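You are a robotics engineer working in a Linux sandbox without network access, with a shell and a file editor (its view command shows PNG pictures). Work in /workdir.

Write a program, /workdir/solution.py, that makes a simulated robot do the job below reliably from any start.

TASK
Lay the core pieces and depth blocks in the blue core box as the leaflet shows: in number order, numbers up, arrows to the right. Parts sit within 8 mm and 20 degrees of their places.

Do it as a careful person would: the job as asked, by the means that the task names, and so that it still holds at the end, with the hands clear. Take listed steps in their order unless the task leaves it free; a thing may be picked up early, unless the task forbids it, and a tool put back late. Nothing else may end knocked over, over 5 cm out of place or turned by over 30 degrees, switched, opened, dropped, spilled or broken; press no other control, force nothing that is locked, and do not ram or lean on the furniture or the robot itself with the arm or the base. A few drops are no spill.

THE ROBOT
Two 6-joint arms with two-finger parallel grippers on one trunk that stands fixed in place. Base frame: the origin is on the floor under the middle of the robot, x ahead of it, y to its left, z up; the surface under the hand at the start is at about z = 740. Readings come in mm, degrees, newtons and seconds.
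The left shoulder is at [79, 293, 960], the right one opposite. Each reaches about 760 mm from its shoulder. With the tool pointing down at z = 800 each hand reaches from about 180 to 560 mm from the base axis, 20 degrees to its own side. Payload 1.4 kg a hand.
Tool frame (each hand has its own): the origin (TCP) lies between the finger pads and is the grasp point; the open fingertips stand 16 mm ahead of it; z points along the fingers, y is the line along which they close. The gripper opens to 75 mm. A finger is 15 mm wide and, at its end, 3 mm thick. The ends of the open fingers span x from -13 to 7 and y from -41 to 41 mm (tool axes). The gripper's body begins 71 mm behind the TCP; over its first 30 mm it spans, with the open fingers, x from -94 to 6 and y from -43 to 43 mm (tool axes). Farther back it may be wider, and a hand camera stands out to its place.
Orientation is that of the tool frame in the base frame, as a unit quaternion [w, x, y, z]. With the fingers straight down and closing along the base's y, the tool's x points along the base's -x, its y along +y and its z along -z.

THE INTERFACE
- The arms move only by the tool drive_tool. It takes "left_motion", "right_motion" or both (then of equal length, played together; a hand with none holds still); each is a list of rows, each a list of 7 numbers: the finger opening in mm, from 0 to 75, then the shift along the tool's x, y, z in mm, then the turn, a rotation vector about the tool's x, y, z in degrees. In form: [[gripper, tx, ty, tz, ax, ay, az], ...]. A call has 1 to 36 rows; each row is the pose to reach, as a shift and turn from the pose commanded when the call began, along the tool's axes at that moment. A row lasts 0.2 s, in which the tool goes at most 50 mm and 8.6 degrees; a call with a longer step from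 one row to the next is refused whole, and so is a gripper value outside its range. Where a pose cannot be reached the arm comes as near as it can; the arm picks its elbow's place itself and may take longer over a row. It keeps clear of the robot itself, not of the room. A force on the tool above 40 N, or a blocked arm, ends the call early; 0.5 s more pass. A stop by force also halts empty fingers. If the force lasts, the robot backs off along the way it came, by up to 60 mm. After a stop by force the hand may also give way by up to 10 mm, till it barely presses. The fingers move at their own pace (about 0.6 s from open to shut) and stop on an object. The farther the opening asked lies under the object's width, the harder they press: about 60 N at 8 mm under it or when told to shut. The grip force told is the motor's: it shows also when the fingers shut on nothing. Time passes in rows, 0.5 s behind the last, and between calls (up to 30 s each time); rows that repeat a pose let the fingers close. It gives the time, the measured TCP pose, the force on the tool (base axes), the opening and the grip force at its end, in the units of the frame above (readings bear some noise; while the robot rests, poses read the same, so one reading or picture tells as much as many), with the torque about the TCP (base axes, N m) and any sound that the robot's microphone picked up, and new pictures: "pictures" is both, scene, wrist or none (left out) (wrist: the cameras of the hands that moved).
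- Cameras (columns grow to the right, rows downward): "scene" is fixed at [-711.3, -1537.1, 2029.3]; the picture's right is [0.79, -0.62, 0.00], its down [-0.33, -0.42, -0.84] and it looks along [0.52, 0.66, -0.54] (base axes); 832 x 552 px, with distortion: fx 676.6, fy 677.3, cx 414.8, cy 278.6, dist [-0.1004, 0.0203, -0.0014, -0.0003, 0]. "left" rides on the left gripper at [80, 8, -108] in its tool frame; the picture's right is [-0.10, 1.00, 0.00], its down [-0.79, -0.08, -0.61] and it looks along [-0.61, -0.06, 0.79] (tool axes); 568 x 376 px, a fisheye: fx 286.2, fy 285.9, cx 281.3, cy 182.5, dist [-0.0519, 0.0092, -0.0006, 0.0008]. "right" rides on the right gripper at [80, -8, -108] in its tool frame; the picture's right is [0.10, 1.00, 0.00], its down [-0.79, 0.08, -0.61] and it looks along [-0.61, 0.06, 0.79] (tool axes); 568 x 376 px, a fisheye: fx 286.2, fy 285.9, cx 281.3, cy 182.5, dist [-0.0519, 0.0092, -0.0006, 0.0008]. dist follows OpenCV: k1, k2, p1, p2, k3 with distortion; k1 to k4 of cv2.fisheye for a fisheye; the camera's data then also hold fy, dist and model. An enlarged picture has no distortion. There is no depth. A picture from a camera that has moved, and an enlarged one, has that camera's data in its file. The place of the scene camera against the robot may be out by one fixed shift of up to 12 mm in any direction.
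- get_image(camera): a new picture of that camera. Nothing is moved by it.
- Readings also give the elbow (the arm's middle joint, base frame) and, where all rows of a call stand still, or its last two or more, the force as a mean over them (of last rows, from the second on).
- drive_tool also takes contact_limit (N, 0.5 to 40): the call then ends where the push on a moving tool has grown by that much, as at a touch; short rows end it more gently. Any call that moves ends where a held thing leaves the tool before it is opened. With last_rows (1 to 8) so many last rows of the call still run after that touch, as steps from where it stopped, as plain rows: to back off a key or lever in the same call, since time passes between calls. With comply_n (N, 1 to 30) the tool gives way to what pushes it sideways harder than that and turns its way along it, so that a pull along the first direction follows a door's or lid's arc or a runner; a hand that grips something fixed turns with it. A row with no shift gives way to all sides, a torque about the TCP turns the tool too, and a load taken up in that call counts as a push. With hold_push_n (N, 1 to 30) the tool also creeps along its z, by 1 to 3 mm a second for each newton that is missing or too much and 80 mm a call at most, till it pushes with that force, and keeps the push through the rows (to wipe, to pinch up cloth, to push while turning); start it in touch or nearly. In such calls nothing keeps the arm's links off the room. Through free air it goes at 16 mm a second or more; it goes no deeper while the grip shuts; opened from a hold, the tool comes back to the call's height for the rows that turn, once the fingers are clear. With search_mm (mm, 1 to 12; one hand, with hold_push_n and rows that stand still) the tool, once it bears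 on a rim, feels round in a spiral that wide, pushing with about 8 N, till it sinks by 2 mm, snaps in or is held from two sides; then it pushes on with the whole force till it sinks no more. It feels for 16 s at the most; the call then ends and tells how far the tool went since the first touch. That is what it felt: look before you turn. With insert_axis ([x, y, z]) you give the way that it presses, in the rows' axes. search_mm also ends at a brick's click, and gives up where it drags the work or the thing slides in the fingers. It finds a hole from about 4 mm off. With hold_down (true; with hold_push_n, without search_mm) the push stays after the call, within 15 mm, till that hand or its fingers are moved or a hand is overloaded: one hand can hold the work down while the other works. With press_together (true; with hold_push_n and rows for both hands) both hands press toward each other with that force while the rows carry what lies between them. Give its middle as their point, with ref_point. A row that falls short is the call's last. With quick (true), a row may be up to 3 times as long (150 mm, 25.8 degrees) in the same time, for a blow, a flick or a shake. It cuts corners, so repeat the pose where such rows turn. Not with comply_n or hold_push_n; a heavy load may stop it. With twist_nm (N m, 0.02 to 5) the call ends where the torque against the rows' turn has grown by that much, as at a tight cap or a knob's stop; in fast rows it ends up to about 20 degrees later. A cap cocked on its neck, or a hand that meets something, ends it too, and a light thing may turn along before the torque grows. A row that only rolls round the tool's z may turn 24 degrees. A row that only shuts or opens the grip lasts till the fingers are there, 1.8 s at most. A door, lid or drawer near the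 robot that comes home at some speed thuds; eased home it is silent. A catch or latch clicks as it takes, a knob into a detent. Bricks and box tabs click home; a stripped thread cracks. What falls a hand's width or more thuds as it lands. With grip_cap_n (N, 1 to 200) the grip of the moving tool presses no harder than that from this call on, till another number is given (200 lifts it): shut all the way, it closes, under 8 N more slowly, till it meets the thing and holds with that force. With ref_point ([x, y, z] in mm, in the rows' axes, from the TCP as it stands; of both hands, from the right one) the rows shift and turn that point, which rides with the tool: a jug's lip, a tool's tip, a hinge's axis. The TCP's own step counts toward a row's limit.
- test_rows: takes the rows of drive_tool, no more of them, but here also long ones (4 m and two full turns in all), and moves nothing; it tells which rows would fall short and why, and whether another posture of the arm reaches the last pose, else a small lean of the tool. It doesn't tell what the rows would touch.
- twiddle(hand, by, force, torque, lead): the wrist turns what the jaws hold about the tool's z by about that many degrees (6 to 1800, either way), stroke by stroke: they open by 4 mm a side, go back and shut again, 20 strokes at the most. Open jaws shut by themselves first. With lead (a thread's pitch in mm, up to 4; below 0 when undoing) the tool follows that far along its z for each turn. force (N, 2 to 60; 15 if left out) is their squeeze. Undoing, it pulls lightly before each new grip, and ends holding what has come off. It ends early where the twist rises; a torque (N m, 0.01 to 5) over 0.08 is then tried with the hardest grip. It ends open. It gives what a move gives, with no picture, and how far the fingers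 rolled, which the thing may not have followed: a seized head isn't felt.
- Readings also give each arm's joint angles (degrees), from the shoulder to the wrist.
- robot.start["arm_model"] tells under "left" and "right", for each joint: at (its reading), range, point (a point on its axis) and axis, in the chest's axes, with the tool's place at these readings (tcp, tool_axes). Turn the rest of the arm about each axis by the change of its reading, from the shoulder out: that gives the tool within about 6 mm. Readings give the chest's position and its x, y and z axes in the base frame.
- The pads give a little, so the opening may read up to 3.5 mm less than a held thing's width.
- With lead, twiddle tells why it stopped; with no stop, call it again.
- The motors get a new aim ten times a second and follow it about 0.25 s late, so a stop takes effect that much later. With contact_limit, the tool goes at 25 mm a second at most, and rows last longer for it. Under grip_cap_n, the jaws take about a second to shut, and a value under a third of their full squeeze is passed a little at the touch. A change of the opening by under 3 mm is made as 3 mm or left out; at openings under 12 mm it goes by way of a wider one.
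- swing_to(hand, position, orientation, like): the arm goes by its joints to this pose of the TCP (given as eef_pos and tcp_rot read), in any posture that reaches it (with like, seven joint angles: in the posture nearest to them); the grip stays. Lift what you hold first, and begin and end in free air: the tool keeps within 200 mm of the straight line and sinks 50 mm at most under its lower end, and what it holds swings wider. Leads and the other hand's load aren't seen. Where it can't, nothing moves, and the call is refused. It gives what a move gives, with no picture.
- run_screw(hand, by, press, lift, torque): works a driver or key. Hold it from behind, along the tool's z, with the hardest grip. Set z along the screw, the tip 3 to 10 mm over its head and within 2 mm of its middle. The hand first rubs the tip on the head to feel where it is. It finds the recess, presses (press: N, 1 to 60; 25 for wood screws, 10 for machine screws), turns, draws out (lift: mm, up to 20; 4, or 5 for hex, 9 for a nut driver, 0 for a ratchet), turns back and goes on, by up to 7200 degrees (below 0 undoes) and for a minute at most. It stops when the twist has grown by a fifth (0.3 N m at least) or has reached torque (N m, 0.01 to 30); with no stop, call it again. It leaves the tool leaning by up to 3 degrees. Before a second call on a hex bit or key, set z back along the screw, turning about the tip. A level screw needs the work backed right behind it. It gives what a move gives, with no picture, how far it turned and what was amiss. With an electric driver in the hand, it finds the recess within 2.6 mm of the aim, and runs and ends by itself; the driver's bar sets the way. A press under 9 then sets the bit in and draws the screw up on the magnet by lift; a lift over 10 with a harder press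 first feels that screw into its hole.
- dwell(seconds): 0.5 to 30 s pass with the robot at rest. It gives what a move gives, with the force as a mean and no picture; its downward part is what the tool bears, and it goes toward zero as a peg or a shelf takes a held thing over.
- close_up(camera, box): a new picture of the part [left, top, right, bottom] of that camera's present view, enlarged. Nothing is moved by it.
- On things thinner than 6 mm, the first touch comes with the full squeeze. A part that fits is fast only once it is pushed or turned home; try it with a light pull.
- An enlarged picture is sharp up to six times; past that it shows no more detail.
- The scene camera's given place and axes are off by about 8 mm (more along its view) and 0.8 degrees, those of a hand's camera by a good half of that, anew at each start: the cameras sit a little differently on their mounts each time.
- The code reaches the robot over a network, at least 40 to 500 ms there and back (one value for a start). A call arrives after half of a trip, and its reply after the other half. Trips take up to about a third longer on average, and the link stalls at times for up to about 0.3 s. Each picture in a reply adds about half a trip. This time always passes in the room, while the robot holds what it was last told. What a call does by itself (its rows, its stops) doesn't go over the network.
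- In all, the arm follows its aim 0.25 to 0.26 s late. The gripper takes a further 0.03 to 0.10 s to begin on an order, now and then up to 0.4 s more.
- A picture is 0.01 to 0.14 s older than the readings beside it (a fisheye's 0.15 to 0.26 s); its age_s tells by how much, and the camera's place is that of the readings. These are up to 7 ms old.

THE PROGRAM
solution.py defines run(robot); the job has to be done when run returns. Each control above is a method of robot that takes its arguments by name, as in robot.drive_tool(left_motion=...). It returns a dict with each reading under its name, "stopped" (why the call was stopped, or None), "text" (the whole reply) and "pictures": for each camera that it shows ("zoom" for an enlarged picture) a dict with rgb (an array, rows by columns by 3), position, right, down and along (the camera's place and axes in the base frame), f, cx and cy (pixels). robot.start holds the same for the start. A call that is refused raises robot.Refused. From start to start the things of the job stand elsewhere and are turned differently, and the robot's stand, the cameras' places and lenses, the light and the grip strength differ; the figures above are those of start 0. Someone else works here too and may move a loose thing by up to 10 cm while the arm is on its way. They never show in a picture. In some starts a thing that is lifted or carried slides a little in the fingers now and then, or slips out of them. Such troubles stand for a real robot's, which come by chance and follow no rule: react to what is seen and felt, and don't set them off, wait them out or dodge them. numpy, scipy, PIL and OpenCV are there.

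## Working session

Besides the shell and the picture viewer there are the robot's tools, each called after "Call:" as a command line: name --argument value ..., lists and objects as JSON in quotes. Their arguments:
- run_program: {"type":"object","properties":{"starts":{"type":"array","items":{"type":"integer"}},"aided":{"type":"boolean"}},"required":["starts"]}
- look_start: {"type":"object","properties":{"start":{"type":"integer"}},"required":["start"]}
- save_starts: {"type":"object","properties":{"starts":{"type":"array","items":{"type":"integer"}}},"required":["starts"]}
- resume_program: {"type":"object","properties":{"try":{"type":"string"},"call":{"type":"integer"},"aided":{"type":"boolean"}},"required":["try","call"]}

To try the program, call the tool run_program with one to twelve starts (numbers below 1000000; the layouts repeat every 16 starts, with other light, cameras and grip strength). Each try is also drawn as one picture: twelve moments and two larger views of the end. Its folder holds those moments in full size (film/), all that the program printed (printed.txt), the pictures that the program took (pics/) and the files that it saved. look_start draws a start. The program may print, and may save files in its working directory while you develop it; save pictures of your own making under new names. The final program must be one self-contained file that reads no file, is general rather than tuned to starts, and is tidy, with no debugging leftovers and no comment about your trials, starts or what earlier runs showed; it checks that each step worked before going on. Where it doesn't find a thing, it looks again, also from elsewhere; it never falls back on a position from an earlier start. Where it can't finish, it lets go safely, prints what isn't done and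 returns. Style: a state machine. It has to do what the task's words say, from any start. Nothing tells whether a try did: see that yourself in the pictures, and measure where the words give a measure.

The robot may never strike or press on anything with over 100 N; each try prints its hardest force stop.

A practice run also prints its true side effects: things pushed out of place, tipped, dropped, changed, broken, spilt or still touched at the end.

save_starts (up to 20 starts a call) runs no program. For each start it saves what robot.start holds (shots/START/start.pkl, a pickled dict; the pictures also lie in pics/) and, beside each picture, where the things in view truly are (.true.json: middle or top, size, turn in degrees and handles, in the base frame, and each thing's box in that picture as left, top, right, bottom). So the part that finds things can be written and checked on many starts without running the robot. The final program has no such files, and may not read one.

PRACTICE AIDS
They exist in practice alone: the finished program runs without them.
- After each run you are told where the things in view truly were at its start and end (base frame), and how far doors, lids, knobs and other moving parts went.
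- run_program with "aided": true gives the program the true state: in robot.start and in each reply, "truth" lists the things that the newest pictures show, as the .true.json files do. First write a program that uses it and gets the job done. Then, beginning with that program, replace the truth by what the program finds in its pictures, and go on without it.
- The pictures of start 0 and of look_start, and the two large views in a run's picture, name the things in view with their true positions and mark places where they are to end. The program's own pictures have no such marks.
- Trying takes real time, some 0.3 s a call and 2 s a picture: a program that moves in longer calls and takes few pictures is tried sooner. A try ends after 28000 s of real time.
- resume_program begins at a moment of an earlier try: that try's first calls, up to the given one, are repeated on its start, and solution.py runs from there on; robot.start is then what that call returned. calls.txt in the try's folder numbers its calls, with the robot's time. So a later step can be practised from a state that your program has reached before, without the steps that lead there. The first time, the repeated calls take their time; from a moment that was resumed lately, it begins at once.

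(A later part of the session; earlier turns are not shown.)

```bash
cd /workdir; ls; ls runs; wc -l src/*.py; cat build.sh; cat dev/hook.py
```

```text
build.sh
dev
pics
runs
shots
solution.py
src
start0
002_start2
003_start2
004_start0
005_start0
006_start0
007_start0
007_start14
007_start3
008_start6
009_start0
009_start6
010_start0
011_start0
011_start2
011_start6
011_start7
012_start2
012_start6
   79 src/1_head.py
  144 src/2_geometry.py
  138 src/3_things.py
  183 src/4_arm.py
  185 src/5_view.py
  221 src/6_world.py
  264 src/7_parts.py
  266 src/8_plan.py
  412 src/9_job.py
 1892 total
#!/bin/bash
# build.sh [extra dev files...]
cd /workdir; cat src/[0-9]*.py "$@" > solution.py


# ===== development hook
import pickle, time, traceback
np.set_printoptions(suppress=True, precision=1, linewidth=200)
STOP_AT = None
HACK = None
_print = print; _trace = []
def print(*a): _trace.append(' '.join(map(str, a)).replace('np.float64', ''))
class Rec:
    def __init__(s, robot): s._r = robot; s.start = robot.start; s.log = [('start', {}, robot.start)]; s.Refused = robot.Refused; s.t = 0; s.notes = []
    def __getattr__(s, n):
        def f(**kw):
            r = getattr(s._r, n)(**kw); s.log.append((n, kw, r)); s.t = r.get('time', s.t)
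            if r.get('stopped'): print('   STOPPED', len(s.log) - 1, r['stopped'])
            return r
        return f
    def save(s):
        out = []
        for n, kw, r in s.log:
            r = dict(r); r['pictures'] = {c: {k: (cv2.imencode('.png', v, [cv2.IMWRITE_PNG_COMPRESSION, 3])[1] if k == 'rgb' else v) for k, v in p.items()} for c, p in (r.get('pictures') or {}).items()}
            out.append((n, kw, r))
        pickle.dump(out, open('log.pkl', 'wb')); pickle.dump(s.notes, open('notes.pkl', 'wb'))
def desc(p):
    if p.pose is None: return p.mark + ':?'
    T = p.pose
    return '%s:%s y%.0f r%.0f p%.0f%s' % (p.mark, T[:3, 3].round(1), np.degrees(np.arctan2(T[1, 0], T[0, 0])), np.degrees(np.arctan2(T[2, 1], T[2, 2])), np.degrees(np.arcsin(T[2, 0])), '' if p.holder else ' LOOSE')
def instrument(job, rec):
    look = job.look; conclude = job.site.conclude; last = {}
    def conclude2(view, fit): last['fit'] = fit; return conclude(view, fit)
    job.site.conclude = conclude2
    def look2(arm, wanted=None):
        before = {p: p.pose for p in job.parts}; t = time.process_time(); bx = job.site.box.pose; d0 = set(job.doubted)
        rec.notes.append((len(rec.log), arm.side, job.site.state.copy(), job.site.covariance.copy(), [job.site.holders.index(h) for h in job.site.placed], [(p.rest, None if p.holder is None else job.site.holders.index(p.holder)) for p in job.parts], (job.parts.index(job.part), job.move.grip) if job.holding else None, None if wanted is None else job.parts.index(wanted)))
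        v = look(arm, wanted)
        ch = ['DOUBT ' + p.mark for p in job.doubted - d0] + ([] if v or not job.located else ['NOT SEEN'])
        for p in job.parts:
            if job.holding and p is job.part: continue
            if (before[p] is None) != (p.pose is None) or (p.pose is not None and (norm(difference(p.pose, before[p])[:3]) > 3 or norm(difference(p.pose, before[p])[3:]) > 8)): ch.append(desc(p))
        print('   look', len(rec.log) - 1, arm.side, ('FAILED' if not job.located else 'ASTRAY' if job.astray else '') + str(np.round(list(last['fit'].shares.values()), 2).tolist()), last['fit'].state[43:46], '%.1fs' % (time.process_time() - t), 'BOX MOVED %s' % difference(job.site.box.pose, bx) if norm(difference(job.site.box.pose, bx)) > 2 else '', '; '.join(ch))
        return v
    job.look = look2
    for st in State:
        if st is State.DONE: continue
        def wrap(st, f):
            def g():
                if STOP_AT and STOP_AT(job, st): return State.DONE
                t = time.process_time(); g0 = job.move.grip if job.move else None
                nxt = f(); m = job.move; info = ''
                if nxt is State.APPROACH or st is State.DIVERT:
                    T = job.part.pose @ m.grip; U = m.target @ m.grip
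                    info = '%s | %s cost %.1f %s -> %s r%.0f tool z %s -> %s' % (desc(job.part), m.arm.side, m.cost, 'HOME' if m.final else 'relay', m.target[:3, 3].round(0), roll_of(m.target), (T[:3, 2] * 57.3).round(0)[:2], (U[:3, 2] * 57.3).round(0)[:2])
                elif st is State.GRASP: info = 'gap %.1f grip change %s F %s' % (m.arm.gap, twist(inv(g0) @ m.grip), m.arm.reply[m.arm.side + '_wrist_force'])
                elif st is State.CARRY and nxt is State.LOWER: info = 'gap %.1f grip change %s berth %s' % (m.arm.gap, twist(inv(g0) @ m.grip), np.array([(inv(m.target) @ b)[0, 3] for b in (job.berth.entry, job.berth.passage)]))
                elif nxt is State.RELEASE: info = 'miss %s F %s' % (twist(inv(job.berth.final) @ m.arm.tool @ inv(m.grip)), m.arm.reply[m.arm.side + '_wrist_force'])
                elif st is State.RELEASE: info = desc(job.part) + ('' if job.part.pose is None else ' off %s' % (job.offset(job.part) if m.final else twist(inv(m.target) @ job.part.pose)))
                if info or not (st is State.APPROACH and nxt is State.GRASP or st is State.CHOOSE): print('%d t=%.0f %s>%s %s (%.1fs)' % (len(rec.log) - 1, rec.t, st.name, nxt.name, info, time.process_time() - t))
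                return nxt
            return g
        setattr(job, st.name.lower(), wrap(st, getattr(job, st.name.lower())))
def run(robot):
    rec = Rec(robot); job = Job(rec)
    if HACK: HACK(job)
    instrument(job, rec)
    try: job.run()
    except Exception: print(traceback.format_exc()); _print(traceback.format_exc()[-900:])
    for p in job.parts: print(desc(p), '' if p.pose is None else job.offset(p))
    print([(h.pose[:2, 3], round(np.degrees(np.arctan2(h.pose[1, 0], h.pose[0, 0])), 1)) for h in job.site.found]); print([a.error for a in job.arms])
    open('trace.txt', 'w').write('\n'.join(_trace) + '\n')
    o = np.array([job.offset(p) if p.pose is not None else np.full(6, 99.) for p in job.parts])
    _print('home', sum(map(job.is_home, job.parts)), 'along', o[:, 0].round(0).astype(int).tolist(), 'max', abs(o).max(0), 'moves', sum('>APPROACH' in l for l in _trace), 'failed looks', sum('FAILED' in l for l in _trace), 'stops', sum('STOPPED' in l for l in _trace), 'searches', sum('SEARCH>' in l for l in _trace), 'diverts', sum('DIVERT>' in l for l in _trace), 'calls', len(rec.log), [l for l in _trace if l[:1].isalpha()][:6])
    rec.save()
```

```bash
cd /workdir; cat src/1_head.py src/2_geometry.py src/3_things.py src/4_arm.py
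```

```text
"""Lay the core pieces and depth blocks in the core box, as the leaflet shows.

The hand cameras find the box, the two trays and every part by fitting their edges and
reading the numbers. The same pictures teach the program how far each arm is from where
it is read. A state machine (class Job) then moves one part at a time, by way of a free
channel where one hand cannot do it in one go, and looks after every step.

Lengths are in mm and angles in degrees. A pose is a 4 x 4 matrix. In the frame of the
box, a tray or a part, x runs along the channels (the way of the arrows) and z is up.
"""
from dataclasses import dataclass
from enum import Enum, auto
from itertools import product
from operator import itemgetter

import cv2
import numpy as np
from numpy.linalg import inv, norm
from scipy.spatial.transform import Rotation

TABLE = 740.0
RADIUS = 21.0
BLOCK_TOP = 23.0
RIGHTWARD = -90.0
ROWS = (71.6, 3.6, -64.4)

# The leaflet, in its order: mark, material, row, place along the row, length, end slants.
LEAFLET = (
    ("12.0", "green", 0, -153.5, 24.0, 0, 0),
    ("1", "sandstone", 0, -108.4, 61.2, 0, 0.44),
    ("2", "sandstone", 0, -31.4, 86.0, 0.44, -0.29),
    ("3", "sandstone", 0, 49.9, 69.2, -0.29, 0.37),
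    ("4", "mudstone", 0, 126.4, 77.9, 0.37, 0),
    ("5", "mudstone", 1, -123.8, 82.7, 0, -0.44),
    ("6", "mudstone", 1, -50.8, 57.1, -0.44, 0),
    ("12.4", "yellow", 1, -7.5, 24.0, 0, 0),
    ("7", "limestone", 1, 52.8, 91.3, 0, 0.32),
    ("8", "limestone", 1, 133.2, 64.3, 0.32, 0),
    ("9", "limestone", 2, -129.2, 72.3, 0, -0.37),
    ("10", "shale", 2, -60.8, 59.1, -0.37, 0),
    ("12.7", "orange", 2, -16.5, 24.0, 0, 0),
    ("11", "shale", 2, 40.2, 85.0, 0, 0.49),
    ("12", "shale", 2, 112.2, 52.9, 0.49, 0),
    ("12.9", "pink", 2, 153.5, 24.0, 0, 0),
)

# Pen strokes of the handwriting, for characters 21.5 high, and the arrow on a core piece.
STROKES = {
    "0": "9.5,9 1,0 0,-6.5 6,-8 13.5,-4 9.5,8.5",
    "1": "1.5,8 3,2.5 0,-8.5",
    "2": "1.5,7.5 8.5,8.5 13,5 0,-8.5 15.5,-6.5",
    "3": "0,7 13,8.5 3.5,1 11.5,-2 11,-7 1,-8.5",
    "4": "0,5.5 2,0 11,1.5; 8.5,8.5 5.5,-8",
    "5": "15,6.5 3,7.5 0,3 9.5,-3 8.5,-8 0.5,-7.5",
    "6": "8,9 3,3 0,-7 3,-9 11,-5 9,-1 3.5,-4.5",
    "7": "0,8 9,7.5 10,2 4.5,-8; 1.5,-2 13.5,-0.5",
    "8": "6.5,7.5 2.5,8.5 0,4 7,-5.5 4.5,-9 0.5,-6.5 1.5,-2 11,5 11,8",
    "9": "9.5,3 0,1.5 0,5 6,9 9,6 6.5,-8",
    ".": "-4,-8 -3.5,-8.5",
}
ARROW = np.array([(2.7, -1.2), (12.2, -1.2), (12.2, -6.8), (21.1, 0), (12.2, 6.8), (12.2, 1.2), (2.7, 1.2)])

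# Colours against that of the table: log(red / green), log(blue / green), log brightness.
COLOURS = {
    "table": (0, 0, -0.1),
    "box": (-0.2, 0.5, -0.3),
    "tray": (0.14, 0.09, -0.1),
    "sandstone": (0.36, -0.28, 0),
    "mudstone": (0.62, -0.03, -0.3),
    "limestone": (0.18, 0.03, 0.3),
    "shale": (0.14, 0.15, -0.5),
    "green": (-0.4, -0.34, -0.4),
    "yellow": (0.31, -0.8, 0),
    "orange": (0.65, -0.55, -0.2),
    "pink": (0.48, 0.23, 0.1),
}
WHITE_INK_ON = ("mudstone", "shale")


# ---------------------------------------------------------------------------- geometry


def pose(shift=(0, 0, 0), turn=(0, 0, 0)):
    """The pose, or array of poses, with these shifts and rotation vectors."""
    shift, turn = np.broadcast_arrays(np.asarray(shift, float), np.asarray(turn, float))
    result = np.zeros(shift.shape[:-1] + (4, 4))
    matrices = Rotation.from_rotvec(np.radians(turn).reshape(-1, 3)).as_matrix()
    result[..., :3, :3] = matrices.reshape(shift.shape + (3,))
    result[..., :3, 3] = shift
    result[..., 3, 3] = 1
    return result


def turned(x=0, y=0, z=0):
    return pose(turn=(x, y, z))


def shifted(x=0, y=0, z=0):
    return pose((x, y, z))


def frame(axes, origin):
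    """The pose with these (nearly square) x, y and z axes."""
    result = pose(origin)
    result[:3, :3] = Rotation.from_matrix(np.transpose(axes)).as_matrix()
    return result


def twist(transform):
    """Shift and rotation vector of one pose."""
    return np.r_[transform[:3, 3], Rotation.from_matrix(transform[:3, :3]).as_rotvec(degrees=True)]


def difference(new, old):
    """Shift and rotation vector, in base axes, from one pose to another."""
    return np.r_[new[:3, 3] - old[:3, 3], twist(new @ inv(old))[3:]]


def apply(transform, points):
    return points @ transform[..., :3, :3].swapaxes(-1, -2) + transform[..., :3, 3][..., None, :]


def local(transform, point):
    return (point - transform[:3, 3]) @ transform[:3, :3]


def unit(vectors):
    return vectors / np.maximum(norm(vectors, axis=-1, keepdims=True), 1e-9)


def dot(a, b):
    return (a * b).sum(-1)


def angle_about(axis, a, b):
    return np.degrees(np.arctan2(dot(np.cross(a, b), axis), dot(a, b) - dot(a, axis) * dot(b, axis)))


def grid(*ranges):
    return np.stack(np.meshgrid(*ranges), -1)


def spaced(a, b, step):
    """Points at about that step on the line from a to b."""
    count = max(1, round(norm(b - a) / step))
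    return a + (b - a) * ((np.arange(count) + 0.5) / count)[:, None]


class Prism:
    """A convex (y, z) section drawn along x between two upright, maybe slanted, end faces."""

    def __init__(self, section, start, end, slants=(0, 0), step=5):
        section = np.array(section, float)
        count = len(section)
        self.ends = [np.c_[x + slant * section[:, 0], section] for x, slant in zip((start, end), slants)]
        first, last = self.ends
        sides = np.roll(section, -1, 0) - section
        self.normals = unit(np.vstack([np.c_[np.zeros(count), sides[:, 1], -sides[:, 0]],
                                       (-1, slants[0], 0), (1, -slants[1], 0)]))
        self.offsets = dot(self.normals, np.vstack([first, first[0], last[0]]))
        points, tangents, faces = [], [], []
        for i in range(count):
            j = (i + 1) % count
            for a, b, pair in ((first[i], last[i], ((i - 1) % count, i)),
                               (first[i], first[j], (i, count)), (last[i], last[j], (i, count + 1))):
                line = spaced(a, b, step)
                points.extend(line)
                tangents.extend([unit(b - a)] * len(line))
                faces.extend([pair] * len(line))
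        self.points, self.tangents, self.faces = np.array(points), np.array(tangents), np.array(faces)
        self.sharp = dot(self.normals[self.faces[:, 0]], self.normals[self.faces[:, 1]]) < 0.9

    def edges(self, eye):
        """Points and directions of the outline and of the sharp edges that face the eye."""
        facing = (self.normals @ eye > self.offsets)[self.faces]
        shown = (facing[:, 0] != facing[:, 1]) | (facing[:, 0] & self.sharp)
        return self.points[shown], self.tangents[shown]

    def hides(self, eye, points, grow):
        speed = self.normals @ (points - eye).T
        crossing = (self.offsets + grow - self.normals @ eye)[:, None] / np.where(abs(speed) < 1e-9, 1e-9, speed)
        enters = np.where(speed < -1e-9, crossing, 0).max(0)
        leaves = np.where(speed < -1e-9, 1, crossing).min(0)
        return enters < np.minimum(leaves, 1)

    def distance(self, points):
        return (self.normals @ points.T - self.offsets[:, None]).max(0)


class Body:
    """A rigid thing made of prisms; its pose is None while it is not known."""

    pose = None

    def __init__(self, prisms):
        self.prisms = prisms
        self.corners = np.vstack([ring for prism in prisms for ring in prism.ends])
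        self.low, self.high = self.corners.min(0), self.corners.max(0)
        self.size = norm(self.corners, axis=1).max()

    def edges(self, eye):
        """Points and directions, in the body's frame, of edges seen from an eye in that frame."""
        points, tangents = zip(*(prism.edges(eye) for prism in self.prisms))
        return np.vstack(points), np.vstack(tangents)

    def hides(self, eye, points, grow=0.0):
        """Which of the points the body hides from the eye."""
        eye, points = local(self.pose, eye), local(self.pose, points)
        hidden = norm(np.cross(unit(points - eye), eye), axis=1) < self.size + 2 * abs(grow)
        if hidden.any():
            hidden[hidden] = np.any([prism.hides(eye, points[hidden], grow) for prism in self.prisms], 0)
        return hidden

    def distance(self, points, far=12.0):
        """How far the points lie outside the body, up to far."""
        points = local(self.pose, points)
        near = ((points > self.low - far) & (points < self.high + far)).all(-1)
        result = np.full(near.shape, far)
        if near.any():
            result[near] = np.min([prism.distance(points[near]) for prism in self.prisms], 0).clip(max=far)
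        return result


# ------------------------------------------------------------------------------ things


def slab(x0, x1, y0, y1, height):
    return Prism([(y0, 0), (y1, 0), (y1, height), (y0, height)], x0, x1)


class Holder(Body):
    """The box or a tray: walls round V-shaped channels."""

    def __init__(self, colour, channels, half_length, floor, walls):
        self.colour, self.channels, self.half_length = colour, channels, half_length
        self.seat = floor + RADIUS
        first, last = min(channels) - 34, max(channels) + 34
        ribs = [Prism([(max(y - 22, first), floor), (min(y + 22, last), floor),
                       (min(y + 8.15, last), floor + 14.1), (max(y - 8.15, first), floor + 14.1)],
                      -half_length, half_length) for y in np.arange(first, last + 1, 68)]
        bottom = slab(-half_length - 1, half_length + 1, first - 1, last + 1, floor)
        super().__init__(walls + ribs + [bottom])

    def seat_pose(self, channel, along):
        """The pose of a part that lies in this channel with its number up."""
        return self.pose @ shifted(along, channel, self.seat)


def core_box():
    walls = [slab(-179.5, 179.5, -111, -97.7, 23.5), slab(-179.5, 179.5, 106, 111, 60),
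             slab(-179.5, -167.8, -97.7, 106, 35), slab(167.8, 179.5, -97.7, 106, 35)]
    return Holder("box", ROWS, 167.8, 8.3, walls)


def tray():
    walls = [slab(-124.8, 124.8, -138.7, -136, 17.6), slab(-124.8, 124.8, 136, 138.7, 17.6),
             slab(-124.8, -122.1, -136, 136, 17.6), slab(122.1, 124.8, -136, 136, 17.6)]
    return Holder("tray", (102, 34, -34, -102), 122.1, 4.0, walls)


def written(text, width):
    """The text's strokes, centred and shrunk to that width, and the breadth of the pen."""
    strokes, cursor = [], 0.0
    for character in text:
        glyph = [np.array([point.split(",") for point in stroke.split()], float) + (cursor, 0)
                 for stroke in STROKES[character].split(";")]
        strokes += glyph
        cursor = np.vstack(glyph)[:, 0].max() + 7
    span = cursor - 7
    scale = min(1.0, width / (span + 4.6))
    return [(stroke - (span / 2, 0)) * scale for stroke in strokes], 4.6 * scale


class Part(Body):
    """A core piece or a depth block. Its origin is the middle of its axis."""

    def __init__(self, mark, material, row, along, length, *slants):
        self.mark, self.material, self.row, self.along, self.length = mark, material, row, along, length
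        self.is_block = "." in mark
        self.name = f"depth block {mark}" if self.is_block else f"core piece {mark}"
        self.holder = None
        self.rest = None
        self.last_seen = None
        self.sighted_in = None
        angles = np.radians(np.arange(180, 361, 15) if self.is_block else np.arange(0, 360, 10))
        section = RADIUS * np.c_[np.cos(angles), np.sin(angles)]
        if self.is_block:
            section = np.vstack([section, (RADIUS, BLOCK_TOP), (-RADIUS, BLOCK_TOP)])
        super().__init__([Prism(section, -length / 2, length / 2, slants, step=3)])
        self.surface, self.areas = self.patches()
        self.arrow = ARROW * (min(1.0, length / 59.5), 1)
        self.template = self.draw_mark()

    @property
    def pose(self):
        return self.rest if self.holder is None else self.holder.pose @ self.rest

    def put(self, where, holder=None):
        """Note where the part is, in which holder it is seated, or (None) that it is lost."""
        self.holder = holder
        self.rest = where if holder is None else inv(holder.pose) @ where

    def skin(self, flat):
        """The points of the marked surface at these (along, across) places."""
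        along, across = flat[..., 0], flat[..., 1]
        if self.is_block:
            return np.stack([along, across, np.full_like(along, BLOCK_TOP)], -1)
        return np.stack([along, RADIUS * np.sin(across / RADIUS), RADIUS * np.cos(across / RADIUS)], -1)

    def patches(self):
        """Points spread over the surface, each with its outward area vector."""
        prism = self.prisms[0]
        first, last = (ring[::1 if self.is_block else 2] for ring in prism.ends)
        points, areas = [], []
        for i in range(len(first)):
            side = first[i] - first[i - 1]
            lines = list(zip(spaced(first[i - 1], first[i], 7), spaced(last[i - 1], last[i], 7)))
            for a, b in lines:
                strip = spaced(a, b, 6)
                points.extend(strip)
                areas.extend([np.cross(side, b - a) / len(lines) / len(strip)] * len(strip))
        for ring, normal in zip(prism.ends, prism.normals[-2:]):
            y, z = grid(np.arange(-18, 19, 6.0), np.arange(-18, 19, 6.0)).reshape(-1, 2).T
            face = np.c_[(normal @ ring[0] - normal[1] * y) / normal[0], y, z]
            face = face[prism.distance(face) < 0.1]
            points.extend(face)
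            areas.extend([36 * normal / abs(normal[0])] * len(face))
        return np.array(points), np.array(areas)

    def draw_mark(self):
        """The mark as brightness on the unrolled skin, two pixels to the mm."""
        half = np.array((9, 18) if self.is_block else (24, 13))
        canvas = np.zeros(half[::-1] * 20, np.float32)

        def pixels(points):
            return np.round((points + half) * 10 - 0.5).astype(np.int32)

        if self.is_block:
            strokes, pen = written(self.mark, 29.5)
            strokes = [stroke[:, ::-1] * (-1, 1) - (1, 0) for stroke in strokes]
        else:
            squeeze = self.arrow[0, 0] / ARROW[0, 0]
            strokes, pen = written(self.mark, 21 * squeeze)
            strokes = [stroke - (9.8 * squeeze, 0) for stroke in strokes]
            cv2.fillPoly(canvas, [pixels(self.arrow)], 1)
        cv2.polylines(canvas, [pixels(stroke) for stroke in strokes], False, 1, round(pen * 10))
        canvas = cv2.resize(canvas, None, fx=0.2, fy=0.2, interpolation=cv2.INTER_AREA)
        return cv2.GaussianBlur(canvas, (0, 0), 1) * (1 if self.material in WHITE_INK_ON else -1)

    def edges(self, eye, with_mark=False):
        points, tangents = super().edges(eye)
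        if self.is_block or not with_mark:
            return points, tangents
        sides = list(zip(self.arrow, np.roll(self.arrow, 1, 0)))
        flat = np.vstack([spaced(a, b, 1.5) for a, b in sides])
        ahead = np.vstack([spaced(a, b, 1.5) + unit(b - a) * 0.1 for a, b in sides])
        arrow = self.skin(flat)
        facing = dot(unit(arrow * (0, 1, 1)), unit(eye - arrow)) > 0.3
        return np.vstack([points, arrow[facing]]), np.vstack([tangents, unit(self.skin(ahead) - arrow)[facing]])


# -------------------------------------------------------------------------------- arms

JOINTS = [0, 1, 3, 4, 5, 6]
DOWN = turned(y=180)
FINGERTIP = (6.3, 1.58, 13.5)
PAD = 10.0
# With a straighter elbow than this, the joints' friction reads as a large force.
LEAST_BEND = 18.0
# One finger, with y counted from its pad, and the palm and the camera behind it (tool axes).
FINGER = np.array([(6.5, 0, 15), (6.5, 3, 15), (-5.5, 0, 15), (-5.5, 3, 15),
                   (9, 0, -60), (9, 21, -60), (-58, 0, -60), (-58, 21, -60)], float)
PALM = grid((-94, 8), (-44, 44), (-68, -90)).reshape(-1, 3)
CAMERA_BODY = grid((55, 105), (-30, 30), (-85, -115)).reshape(-1, 3)


class Chain:
    """The joints of one arm; both directions work on whole arrays."""

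    def __init__(self, start, side):
        model = start["arm_model"][side]
        chest = frame(start["chest axes"], start["chest position"])
        self.rest = np.array(model["at"], float)[JOINTS]
        self.limits = np.array(model["range"], float)[JOINTS]
        self.points = apply(chest, np.array(model["point"], float)[JOINTS])
        self.axes = unit(np.array(model["axis"], float)[JOINTS] @ chest[:3, :3].T)
        self.tool = chest @ frame(model["tool_axes"], model["tcp"])
        self.wrist = self.points[5] + self.axes[5] * (self.axes[5] @ (self.points[4] - self.points[5]))
        self.upper, self.fore = np.diff(self.points[1:4], axis=0)
        self.bend = angle_about(self.axes[1], self.upper, self.fore)
        self.limits[2, 0] = self.rest[2] - self.bend + LEAST_BEND

    def hinge(self, joint, angle):
        turn = pose(turn=np.multiply.outer(angle, self.axes[joint]))
        turn[..., :3, 3] = self.points[joint] - turn[..., :3, :3] @ self.points[joint]
        return turn

    def forward(self, angles):
        tool = self.tool
        for joint in reversed(range(6)):
            tool = self.hinge(joint, angles[..., joint] - self.rest[joint]) @ tool
        return tool

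    def solve(self, tool):
        """Joint angles with the elbow up; out of reach, the elbow comes out straight."""
        base, pitch, _, _, swing, roll = self.axes
        motion = tool @ inv(self.tool)
        wrist = motion[..., :3, :3] @ self.wrist + motion[..., :3, 3]
        q1 = angle_about(base, self.wrist - self.points[0], wrist - self.points[0])
        motion = self.hinge(0, -q1) @ motion
        pointing = motion[..., :3, :3] @ roll
        total = angle_about(pitch, np.cross(pitch, roll), np.cross(pitch, pointing))
        rest = self.hinge(1, -total)[..., :3, :3] @ motion[..., :3, :3]
        q5 = angle_about(swing, roll, rest @ roll)
        q6 = angle_about(roll, swing, self.hinge(4, -q5)[..., :3, :3] @ rest @ swing)
        span = (motion[..., :3, :3] @ self.wrist + motion[..., :3, 3] - self.points[1]
                - self.hinge(1, total)[..., :3, :3] @ (self.wrist - self.points[3]))
        upper, fore = norm(self.upper), norm(self.fore)
        cosine = (dot(span, span) - upper ** 2 - fore ** 2) / (2 * upper * fore)
        q3 = np.degrees(np.arccos(cosine.clip(-1, 1))) - self.bend
        q2 = angle_about(pitch, self.upper + self.hinge(2, q3)[..., :3, :3] @ self.fore, span)
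        return (np.stack([q1, q2, q3, total - q2 - q3, q5, q6], -1) + self.rest + 180) % 360 - 180

    def margin(self, angles):
        """How far the joint nearest to a limit stays from it."""
        return np.minimum(angles - self.limits[:, 0], self.limits[:, 1] - angles).min(-1)


class Arm:
    """One arm. Its methods take true tool poses and undo the arm's error.

    The error has 17 numbers: six joint offsets, shift and lean of the shoulder, and
    shift and turn of the camera on its mount.
    """

    ERROR_MEAN = np.r_[np.zeros(10), -0.8, np.zeros(6)]
    ERROR_SPREAD = np.array([1.5, 1.5, 1.5, 3, 2, 2, 12, 8, 6, 0.3, 0.3, 4, 4, 4, 0.6, 0.6, 0.6])

    def __init__(self, robot, side):
        self.robot, self.side = robot, side
        self.sign = 1 if side == "left" else -1
        self.chain = Chain(robot.start, side)
        self.mount = frame([(-0.097 * self.sign, 0.995, 0), (-0.787, -0.077 * self.sign, -0.612),
                            (-0.609, -0.06 * self.sign, 0.791)], (79.8, 7.8 * self.sign, -107.5))
        self.error = self.ERROR_MEAN.copy()
        self.drift = np.eye(4)
        self.reply = robot.start
        self.opening = 75.0
        self.knows_fingers = False

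    @property
    def gap(self):
        return self.reply[self.side + "_finger_gap"]

    @property
    def reading(self):
        w, x, y, z = self.reply[self.side + "_tcp_rot"]
        return frame(Rotation.from_quat((x, y, z, w)).as_matrix().T, self.reply[self.side + "_eef_pos"])

    @property
    def tool(self):
        """The true pose of the tool."""
        return self.drift @ self.tool_at(self.chain.solve(self.reading), self.error)

    def fingertips(self):
        tip = np.array(FINGERTIP) + (0, self.gap / 2, 0)
        return np.array([tip * (1, -1, 1), tip])

    def shoulder(self, error):
        pivot = self.chain.points[0]
        return pose(pivot + error[6:9], (error[9], error[10], 0)) @ pose(-pivot)

    def tool_at(self, angles, error):
        return self.shoulder(error) @ self.chain.forward(angles + error[:6])

    def camera_mount(self, error):
        return self.mount @ pose(error[11:14], error[14:17])

    def angles_for(self, tools):
        """The joint readings at which the tool truly has these poses."""
        return self.chain.solve(inv(self.shoulder(self.error)) @ tools) - self.error[:6]

    def follow(self, tools, **options):
        """Drive through the poses, one a row. Tells whether nothing stopped the arm."""
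        readings = self.chain.forward(self.angles_for(inv(self.drift) @ np.array(tools)))
        origin = self.chain.forward(self.chain.solve(self.reading))
        for first in range(0, len(readings), 36):
            batch = readings[first:first + 36]
            rows = [[self.opening] + twist(inv(origin) @ reading).tolist() for reading in batch]
            self.reply = self.robot.drive_tool(**{self.side + "_motion": rows}, **options)
            if self.reply["stopped"]:
                return False
            origin = batch[-1]
        return True

    def move(self, *waypoints, step=15.0, **options):
        """Go in straight lines through the waypoints."""
        rows, here = [], self.tool
        for waypoint in waypoints:
            change = twist(inv(here) @ waypoint)
            count = int(max(norm(change[:3]) / step, norm(change[3:]) / 4)) + 1
            shares = np.linspace(0, 1, count + 1)[1:, None]
            rows.extend(here @ pose(shares * change[:3], shares * change[3:]))
            here = waypoint
        return self.follow(rows + [here], **options)

    def settle(self, target, tolerance=1.0, **options):
        """Take up what the soft joints have left between the tool and the target."""
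        for _ in range(3):
            miss = difference(target, self.tool)
            if norm(miss[:3]) < tolerance and norm(miss[3:]) < tolerance:
                break
            if not self.move(target, **options):
                return False
        return True

    def travel(self, target, height):
        """Rise to that height, cross over to the target, and come down on it."""
        here = self.tool
        start, end = (shifted(z=max(0.0, height - tool[2, 3])) @ tool for tool in (here, target))
        first, last = self.angles_for(np.array([start, end]))
        count = int(max(norm(end[:3, 3] - start[:3, 3]) / 22, abs(last - first).max() / 5,
                        abs(last - first).sum() / 7)) + 2
        shares = (1 - np.cos(np.linspace(0, np.pi, count + 1)[1:, None])) / 4
        shares += np.linspace(0, 0.5, count + 1)[1:, None]
        crossing = self.tool_at(first + shares * (last - first), self.error)
        # It is the wrist that goes in a straight line, so the way is in reach if both its ends are.
        wrist = local(self.chain.tool, self.chain.wrist)
        crossing[:, :3, 3] = start[:3, 3] + shares * (end[:3, 3] - start[:3, 3])
        swerve = (start[:3, :3] + shares[..., None] * (end[:3, :3] - start[:3, :3]) - crossing[:, :3, :3]) @ wrist
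        crossing[:, :2, 3] += swerve[:, :2]
        rise = [shifted(z=z) @ here for z in np.arange(0, start[2, 3] - here[2, 3], 15)[1:]]
        fall = [shifted(z=-z) @ end for z in np.arange(0, end[2, 3] - target[2, 3], 12)[1:]]
        self.drift = np.eye(4)
        return self.follow(rise + [start] + list(crossing) + fall + [target, target])

    def set_fingers(self, opening):
        self.opening = float(opening)
        self.reply = self.robot.drive_tool(**{self.side + "_motion": [[self.opening] + [0.0] * 6] * 3})

    def picture(self, box):
        return self.robot.close_up(camera=self.side, box=box)["pictures"]["zoom"]
```

```bash
cd /workdir; cat src/5_view.py src/6_world.py
```

```text
# ---------------------------------------------------------------------------- pictures

WIDE = [84, 0, 484, 200]
FINGERTIPS = [150, 110, 420, 330]
SIGHT = 560.0


def blurred(image, sigma):
    return cv2.GaussianBlur(image.astype(np.float32), (0, 0), sigma)


def filled(mask):
    """The mask with its cracks and holes closed."""
    closed = cv2.morphologyEx(mask.astype(np.uint8), cv2.MORPH_CLOSE, np.ones((5, 5)))
    outlines = cv2.findContours(closed, cv2.RETR_EXTERNAL, cv2.CHAIN_APPROX_SIMPLE)[0]
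    return cv2.drawContours(closed, outlines, -1, 1, cv2.FILLED).astype(np.float32)


def lookup(image, pixels):
    """The image's values at these pixels; zero outside it."""
    flat = pixels.reshape(-1, 2).astype(np.float32).clip(-9, 9999)
    padded = np.pad(flat, ((0, 256 - len(flat) % 256), (0, 0))).reshape(-1, 256, 2)
    values = cv2.remap(image, padded, None, cv2.INTER_LINEAR)
    return values.reshape((-1,) + image.shape[2:])[:len(flat)].reshape(pixels.shape[:-1] + image.shape[2:])


def classify(rgb):
    """For each pixel the index of its colour in COLOURS, with the table as the reference."""
    logs = np.log(blurred(rgb, 1.2) + 8)
    shades = np.stack([logs[..., 0] - logs[..., 1], logs[..., 2] - logs[..., 1], logs.mean(-1)], -1)
    samples = shades[::4, ::4][shades[::4, ::4, 2] > 4.2]
    table = np.array([-0.16, -0.15, 4.85])
    for radius in (0.1, 0.08, 0.05, 0.05, 0.04):
        near = norm(samples[:, :2] - table[:2], axis=1) < radius
        if near.sum() > 50:
            table = np.median(samples[near], 0)
    weights = np.array([1, 1, 0.14])
    colours = ((np.array(list(COLOURS.values())) + table) * weights).astype(np.float32)
    return ((shades * weights.astype(np.float32)) @ colours.T - dot(colours, colours) / 2).argmax(-1)


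class View:
    """An enlarged, undistorted picture of a hand camera."""

    def __init__(self, arm, picture):
        self.arm, self.rgb = arm, picture["rgb"]
        self.focal, self.centre = picture["f"], np.array([picture["cx"], picture["cy"]])
        self.image = np.log(blurred(self.rgb, 0.7) + 25)
        self.labels = classify(self.rgb)
        reading = frame([picture[axis] for axis in ("right", "down", "along")], picture["position"])
        self.angles = arm.chain.solve(reading @ inv(arm.mount))
        self.pose = arm.camera_mount(arm.error)
        self.free = np.pad(np.ones(np.array(self.labels.shape) - 6, np.float32), 3)
        finger = FINGER + (0, arm.gap / 2, 0)
        doubt = 2 if arm.knows_fingers else 7
        for corners in (finger, finger * (1, -1, 1), PALM):
            grown = (corners[:, None] + doubt * np.vstack([np.eye(3), -np.eye(3)])).reshape(-1, 3)
            self.paint(self.free, grown, 0)
        self.pose = arm.tool_at(self.angles, arm.error) @ self.pose

    @property
    def eye(self):
        return self.pose[:3, 3]

    def project(self, points):
        seen = local(self.pose, points)
        return self.focal * seen[..., :2] / np.maximum(seen[..., 2:], 1) + self.centre

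    def paint(self, image, corners, value):
        hull = cv2.convexHull(self.project(corners).clip(-4000, 4000).round().astype(np.int32))
        cv2.fillConvexPoly(image, hull, value)

    def showing(self, *colours):
        return np.isin(self.labels, [list(COLOURS).index(colour) for colour in colours]).astype(np.float32)

    def sees(self, points, obstacles):
        """Which points are in the picture and hidden by neither the hand nor an obstacle."""
        seen = (lookup(self.free, self.project(points)) > 0.99) & (norm(points - self.eye, axis=1) < SIGHT)
        nearer = points + unit(self.eye - points)
        for body in obstacles:
            if seen.any():
                seen[seen] = ~body.hides(self.eye, nearer[seen], 1.0 if isinstance(body, Part) else -0.1)
        return seen

    def over_table(self, holders):
        """The part of the picture that the table and the holders take up."""
        cloth = cv2.erode(self.showing("table"), np.ones((13, 13)))
        pixels = [np.argwhere(cloth)[:, ::-1]]
        for holder in holders:
            corners = apply(holder.pose, np.vstack([holder.corners, holder.corners + (0, 0, 40)]))
            pixels.append(self.project(corners[local(self.pose, corners)[:, 2] > 30]))
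        region = np.zeros_like(self.free)
        cv2.fillConvexPoly(region, cv2.convexHull(np.vstack(pixels).round().astype(np.int32)), 1)
        return region

    def edges(self, body, where, obstacles, **options):
        """The edge points and directions that should show of the body at that pose."""
        points, tangents = body.edges(local(where, self.eye), **options)
        points, tangents = apply(where, points), tangents @ where[:3, :3].T
        seen = self.sees(points, obstacles)
        return points[seen], tangents[seen]

    def across(self, points, tangents):
        """Pixels of edge points, with unit vectors along and across the edge."""
        pixels = self.project(points)
        along = unit(self.project(points + tangents * 0.5) - pixels)
        return pixels, along, along[:, ::-1] * (1, -1)

    def match_edges(self, points, tangents, reach):
        """For each edge point the pixel of the likeliest step in colour, the normal, and whether found."""
        pixels, along, normals = self.across(points, tangents)
        offsets = np.arange(-reach - 1, reach + 1.1, 0.5)
        lines = pixels[:, None] + offsets[:, None] * normals[:, None]
        profile = sum(lookup(self.image, lines + side * along[:, None]) for side in (-1.5, 0, 1.5)) / 3
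        step = norm(profile[:, 2:] - profile[:, :-2], axis=2)
        before, middle, after, offsets = step[:, :-2], step[:, 1:-1], step[:, 2:], offsets[2:-2]
        peaks = (middle >= before) & (middle > after) & (middle > 0.025)
        merit = peaks * (np.minimum(middle, 0.12) + 0.1 * middle) * np.exp(-(offsets / reach) ** 2)
        best = np.arange(len(points)), merit.argmax(1)
        curve = np.minimum(before[best] - 2 * middle[best] + after[best], -1e-6)
        offset = offsets[best[1]] + (0.25 * (before[best] - after[best]) / curve).clip(-0.5, 0.5)
        return pixels + offset[:, None] * normals, normals, peaks.any(1)

    def match_outline(self, points, tangents, region, reach):
        """Like match_edges, for an outline that has the region on the side opposite its normals."""
        pixels, _, normals = self.across(points, tangents)
        band = 8
        offsets = np.arange(-reach - band, reach + band + 1.0)
        lines = pixels[:, None] + offsets[:, None] * normals[:, None]
        inside = np.cumsum(lookup(region, lines), 1)
        hidden = np.cumsum(lookup(self.free, lines) < 0.99, 1)
        step = (2 * inside[:, band:-band] - inside[:, :-2 * band] - inside[:, 2 * band:]) / band
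        step[hidden[:, 2 * band:] > hidden[:, :-2 * band]] = 0
        offsets = offsets[band:-band]
        best = (step * np.exp(-0.5 * (offsets / reach) ** 2)).argmax(1)
        return pixels + (offsets[best, None] + 0.5) * normals, normals, step[np.arange(len(points)), best] > 0.5

    def misfit(self, points, pixels, normals):
        """How far the pixels lie from the points' images along the normals, and the gradient of that."""
        seen = local(self.pose, points)
        slope = np.c_[normals, -dot(normals, seen[:, :2]) / seen[:, 2]] * self.focal / seen[:, 2:]
        return dot(pixels - self.project(points), normals), slope @ self.pose[:3, :3].T

    def agreement(self, points, tangents):
        """The share of the edge points at which the picture has an edge."""
        pixels, normals, found = self.match_edges(points, tangents, 3)
        misses = self.misfit(points, pixels, normals)[0]
        return (found * np.exp(-0.5 * (misses / 1.1) ** 2)).sum() / max(len(points), 1)

    def from_above(self, image, height, step):
        """The image as a map of a level plane, and the places of its cells."""
        places = grid(np.arange(60.0, 800, step), np.arange(-760.0, 760, step), [height])[:, :, 0]
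        near = norm(places - self.eye, axis=-1) < 1.3 * SIGHT
        return lookup(image * self.free, self.project(places)) * near, places

    def fingertips(self):
        """The pixels of both fingertips, left to right, as seen against the blue box."""
        blue = cv2.resize(self.rgb[..., 2].astype(np.float32), None, fx=4, fy=4, interpolation=cv2.INTER_CUBIC)
        mount = self.arm.camera_mount(self.arm.error)
        tips = []
        for tip in self.arm.fingertips():
            column, row = (self.project(local(mount, tip) @ self.pose[:3, :3].T + self.eye) * 4).astype(int)
            left, top = column - 200, row - 200
            window = blue[top:top + 480, left:left + 400]
            level = (np.percentile(window[-60:], 10) + np.percentile(window[:60], 30)) / 2
            _, regions, stats, _ = cv2.connectedComponentsWithStats((window < level).astype(np.uint8))
            if len(stats) < 2:
                return None
            rows, columns = np.nonzero(regions == 1 + stats[1:, cv2.CC_STAT_AREA].argmax())
            point = columns[rows < rows.min() + 16]
            if rows.min() == 0 or np.ptp(point) > 70:
                return None
            tips.append(((left + point.mean() + 0.5) / 4 - 0.5, (top + rows.min()) / 4 - 0.5))
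        return np.array(tips)


def twist_rows(points, gradients, pivot):
    """How misfits change with a shift of the points and a turn of them about the pivot."""
    return np.c_[gradients, np.radians(np.cross(points - pivot, gradients))]


def trust(misses, reach):
    return 1 / (1 + (misses / max(0.5, reach / 3)) ** 2) ** 2


# ------------------------------------------------------------- arms, box and trays in view

FITS = 0.55


@dataclass
class Fit:
    """The filter's state after a view, and the share of edges that agree for each holder in it, nearest first."""

    shares: dict
    state: np.ndarray
    covariance: np.ndarray

    @property
    def worst(self):
        return min(self.shares.values(), default=1)

    def below(self, share):
        return [holder for holder in self.shares if self.shares[holder] < share]


class Site:
    """A Kalman filter over both arms' errors and the places of the box and the trays.

    Its last six numbers are the drift of the hand that looks: what the error model misses there.
    """

    DRIFT_SPREAD = np.array([1.2, 1.2, 1.2, 0.25, 0.25, 0.25])
    WANDER = np.r_[np.full(34, 0.01), np.tile((0.14, 0.14, 0.022), 3), np.zeros(6)]

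    def __init__(self, arms):
        self.arms = arms
        self.box = core_box()
        self.holders = [self.box, tray(), tray()]
        self.slots = {arm: np.arange(17) + 17 * i for i, arm in enumerate(arms)}
        self.slots.update({holder: np.arange(3) + 34 + 3 * i for i, holder in enumerate(self.holders)})
        self.drift_slots = np.arange(43, 49)
        self.forget()

    def forget(self):
        """Start afresh. The holders keep their poses, as obstacles, till they are found again."""
        self.state = np.r_[Arm.ERROR_MEAN, Arm.ERROR_MEAN, np.zeros(15)]
        self.covariance = np.diag(np.r_[Arm.ERROR_SPREAD, Arm.ERROR_SPREAD, np.ones(9), self.DRIFT_SPREAD] ** 2)
        self.placed = []
        for arm in self.arms:
            arm.knows_fingers = False

    @property
    def found(self):
        return [holder for holder in self.holders if holder.pose is not None]

    def adopt(self, state, view):
        """Set the arms, the holders and the view as the state has them."""
        for arm in self.arms:
            arm.error = state[self.slots[arm]]
        for holder in self.placed:
            x, y, yaw = state[self.slots[holder]]
            holder.pose = pose((x, y, TABLE), (0, 0, yaw))
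        arm, drift = view.arm, state[self.drift_slots]
        tool = arm.tool_at(view.angles, arm.error)
        arm.drift = pose(tool[:3, 3] + drift[:3], drift[3:]) @ pose(-tool[:3, 3])
        view.pose = arm.drift @ tool @ arm.camera_mount(arm.error)

    def solve(self, view, state, prior, matches, reach):
        """The state and covariance that best explain the matches (holder, points, pixels, normals)."""
        arm, (mean, information) = view.arm, prior
        cameras = [arm.tool_at(view.angles, error) @ arm.camera_mount(error)
                   for error in arm.error + np.vstack([np.zeros(17), np.eye(17) * 0.01])]
        camera_rows = np.array([difference(camera, cameras[0]) for camera in cameras[1:]]) / 0.01
        pivot = arm.tool_at(view.angles, arm.error)[:3, 3]
        matches = [(holder, local(holder.pose, points), *rest) for holder, points, *rest in matches]
        for _ in range(4):
            hessian, gradient = information.copy(), information @ (mean - state)
            for holder, points, pixels, normals in matches:
                points = apply(holder.pose, points)
                misses, slopes = view.misfit(points, pixels, normals)
                rows = np.zeros((len(points), len(state)))
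                rows[:, self.slots[arm]] = -twist_rows(points, slopes, view.eye) @ camera_rows.T
                rows[:, self.drift_slots] = -twist_rows(points, slopes, pivot)
                rows[:, self.slots[holder]] = twist_rows(points, slopes, holder.pose[:3, 3])[:, [0, 1, 5]]
                weights = trust(misses, reach) / reach ** 2
                hessian += rows.T @ (rows * weights[:, None])
                gradient += rows.T @ (weights * misses)
            state = state + np.linalg.solve(hessian, gradient)
            self.adopt(state, view)
        return state, inv(hessian)

    def spot(self, view, holder):
        """Search the whole view for the holder; gives its rough x, y and yaw, or None."""
        if holder is self.box:
            inside = view.showing("box") - view.showing("table")
            outside = 1 - 2 * view.showing("box")
        else:
            inside = view.showing("tray") - view.showing("table", "box")
            outside = 2 * view.showing("table", "box") - 1
        step = 5.0
        (inside, places), (outside, _) = (view.from_above(image, TABLE + 20, step) for image in (inside, outside))
        cells = grid(np.arange(-50, 51) * step, np.arange(-50, 51) * step, [0])[:, :, 0]
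        best = (0.45, None)
        for yaw in RIGHTWARD + np.arange(-40, 41, 5):
            beyond = (abs(local(turned(z=yaw), cells)[..., :2]) - holder.high[:2]).max(-1)
            score = sum(cv2.filter2D(image, -1, (kernel / kernel.sum()).astype(np.float32),
                                     borderType=cv2.BORDER_CONSTANT)
                        for image, kernel in ((inside, beyond < 0), (outside, (beyond > 0) & (beyond < 30)))) / 2
            if holder is not self.box:
                side = 1 if holder is self.holders[1] else -1
                score[places[..., 1] * side < 100] = 0
            cell = np.unravel_index(score.argmax(), score.shape)
            if score[cell] > best[0]:
                best = (score[cell], np.r_[places[cell][:2], yaw])
        return best[1]

    def corner_matches(self, view, holder, place):
        """Matches that put the holder's corners where a holder at that place has them."""
        corners = np.repeat(grid((-1, 1), (-1, 1), [0]).reshape(-1, 3) * holder.high + (0, 0, 20), 8, 0)
        corners = apply(pose((*place[:2], TABLE), (0, 0, place[2])), corners)
        return holder, corners, view.project(corners), np.tile(np.eye(2), (16, 1))

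    def outline_matches(self, view, holder, obstacles, reach):
        points, tangents = view.edges(holder, holder.pose, obstacles)
        beside = unit(np.cross(tangents, points - view.eye)) * 0.5
        left, right = (holder.hides(view.eye, 2 * (points + side) - view.eye) for side in (beside, -beside))
        points, tangents = points[left != right], (tangents * np.where(left, -1, 1)[:, None])[left != right]
        region = view.showing("box") if holder is self.box else 1 - view.showing("table", "box")
        pixels, normals, found = view.match_outline(points, tangents, region, reach)
        return holder, points[found], pixels[found], normals[found]

    def edge_matches(self, view, holder, obstacles, reach):
        points, tangents = view.edges(holder, holder.pose, obstacles)
        pixels, normals, found = view.match_edges(points, tangents, reach)
        return holder, points[found], pixels[found], normals[found]

    def attempt(self, view, parts, holders, doubts=0.0, stages=(), place=None):
        """One fit of the view to these holders, with doubts added to the state's spread.

        The stages are coarse ones to begin with; a place is where the first holder was spotted.
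        """
        state = self.state.copy()
        if place is not None and doubts[self.slots[holders[0]]].any():
            state[self.slots[holders[0]]] = place
        prior = state, inv(self.covariance + np.diag(self.WANDER ** 2 + doubts ** 2))
        self.adopt(state, view)
        if place is not None:
            state, _ = self.solve(view, state, prior, [self.corner_matches(view, holders[0], place)], 60)
        obstacles = self.found + [part for part in parts if part.pose is not None]
        for matcher, reach in [*stages] + [(self.edge_matches, reach) for reach in (6, 4, 2)]:
            matches = [matcher(view, holder, obstacles, reach) for holder in holders]
            state, covariance = self.solve(view, state, prior, matches, reach)
        edges = {holder: view.edges(holder, holder.pose, obstacles) for holder in holders}
        weights = {holder: ((260 / norm(edges[holder][0] - view.eye, axis=1)) ** 2).sum() for holder in holders}
        shown = sorted((holder for holder in holders if weights[holder] > 150), key=weights.get, reverse=True)
        return Fit({holder: view.agreement(*edges[holder]) for holder in shown}, state, covariance)

    def best_fit(self, view, parts, holders):
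        """A fit as the filter has it or, if clearly better, with the hand and the holders a little off."""
        fit = self.attempt(view, parts, holders)
        if fit.below(0.7):
            doubts = np.r_[np.zeros(43), 3 * self.DRIFT_SPREAD]
            for holder in fit.below(0.7):
                doubts[self.slots[holder]] = (3, 3, 1)
            retry = self.attempt(view, parts, holders, doubts, [(self.edge_matches, reach) for reach in (20, 13, 9)])
            if sum(retry.shares.values()) > sum(fit.shares.values()) + 0.08:
                return retry
        return fit

    def locate(self, view, parts):
        """Fit the view to the holders and learn from it. Gives whether that worked, and those that are astray."""
        fit = self.best_fit(view, parts, self.placed)
        astray = fit.below(FITS)
        if astray and next(iter(fit.shares)) not in astray:
            fit = self.best_fit(view, parts, [holder for holder in self.placed if holder not in astray])
        return self.conclude(view, fit), astray

    def discover(self, view, holder, parts, moved):
        """Find the holder in a view that shows most of it, however wrong the arm is read."""
        self.adopt(self.state, view)
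        place = self.spot(view, holder)
        if place is None:
            return False
        placed, before, doubts = list(self.placed), holder.pose, np.zeros(49)
        if moved or holder not in placed:
            doubts[self.slots[holder]] = (60, 60, 15)
        self.placed += [holder] * (holder not in placed)
        stages = [(self.outline_matches, reach) for reach in (35, 25, 15, 8)]
        fit = self.attempt(view, parts, [holder], doubts, stages, place)
        fit.shares.setdefault(holder, 0)
        if fit.worst < FITS:
            self.placed, holder.pose = placed, before
        return self.conclude(view, fit)

    def conclude(self, view, fit):
        """Keep a fit that agrees with the picture; tells whether it did."""
        fitted = fit.worst >= FITS
        self.adopt(fit.state if fitted else self.state, view)
        if fitted:
            self.state[:43], self.covariance[:43, :43] = fit.state[:43], fit.covariance[:43, :43]
        return fitted

    def learn_fingers(self, view):
        """Learn from the fingertips in the view how the camera sits on the hand."""
        arm, pixels = view.arm, view.fingertips()
        if pixels is None:
            return False

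        def expected(state):
            seen = local(arm.camera_mount(state[self.slots[arm]]), arm.fingertips())
            return (view.focal * seen[:, :2] / seen[:, 2:] + view.centre).ravel()

        state = self.state
        for _ in range(3):
            rows = np.array([expected(state + 0.01 * change) - expected(state) for change in np.eye(49)]).T / 0.01
            gain = self.covariance @ rows.T @ inv(rows @ self.covariance @ rows.T + 0.4 ** 2 * np.eye(4))
            state = self.state + gain @ (pixels.ravel() - expected(state) + rows @ (state - self.state))
        if norm(state[self.slots[arm]][11:14]) > 14:
            return False
        self.state, self.covariance = state, self.covariance - gain @ rows @ self.covariance
        self.adopt(state, view)
        arm.knows_fingers = True
        return True
```

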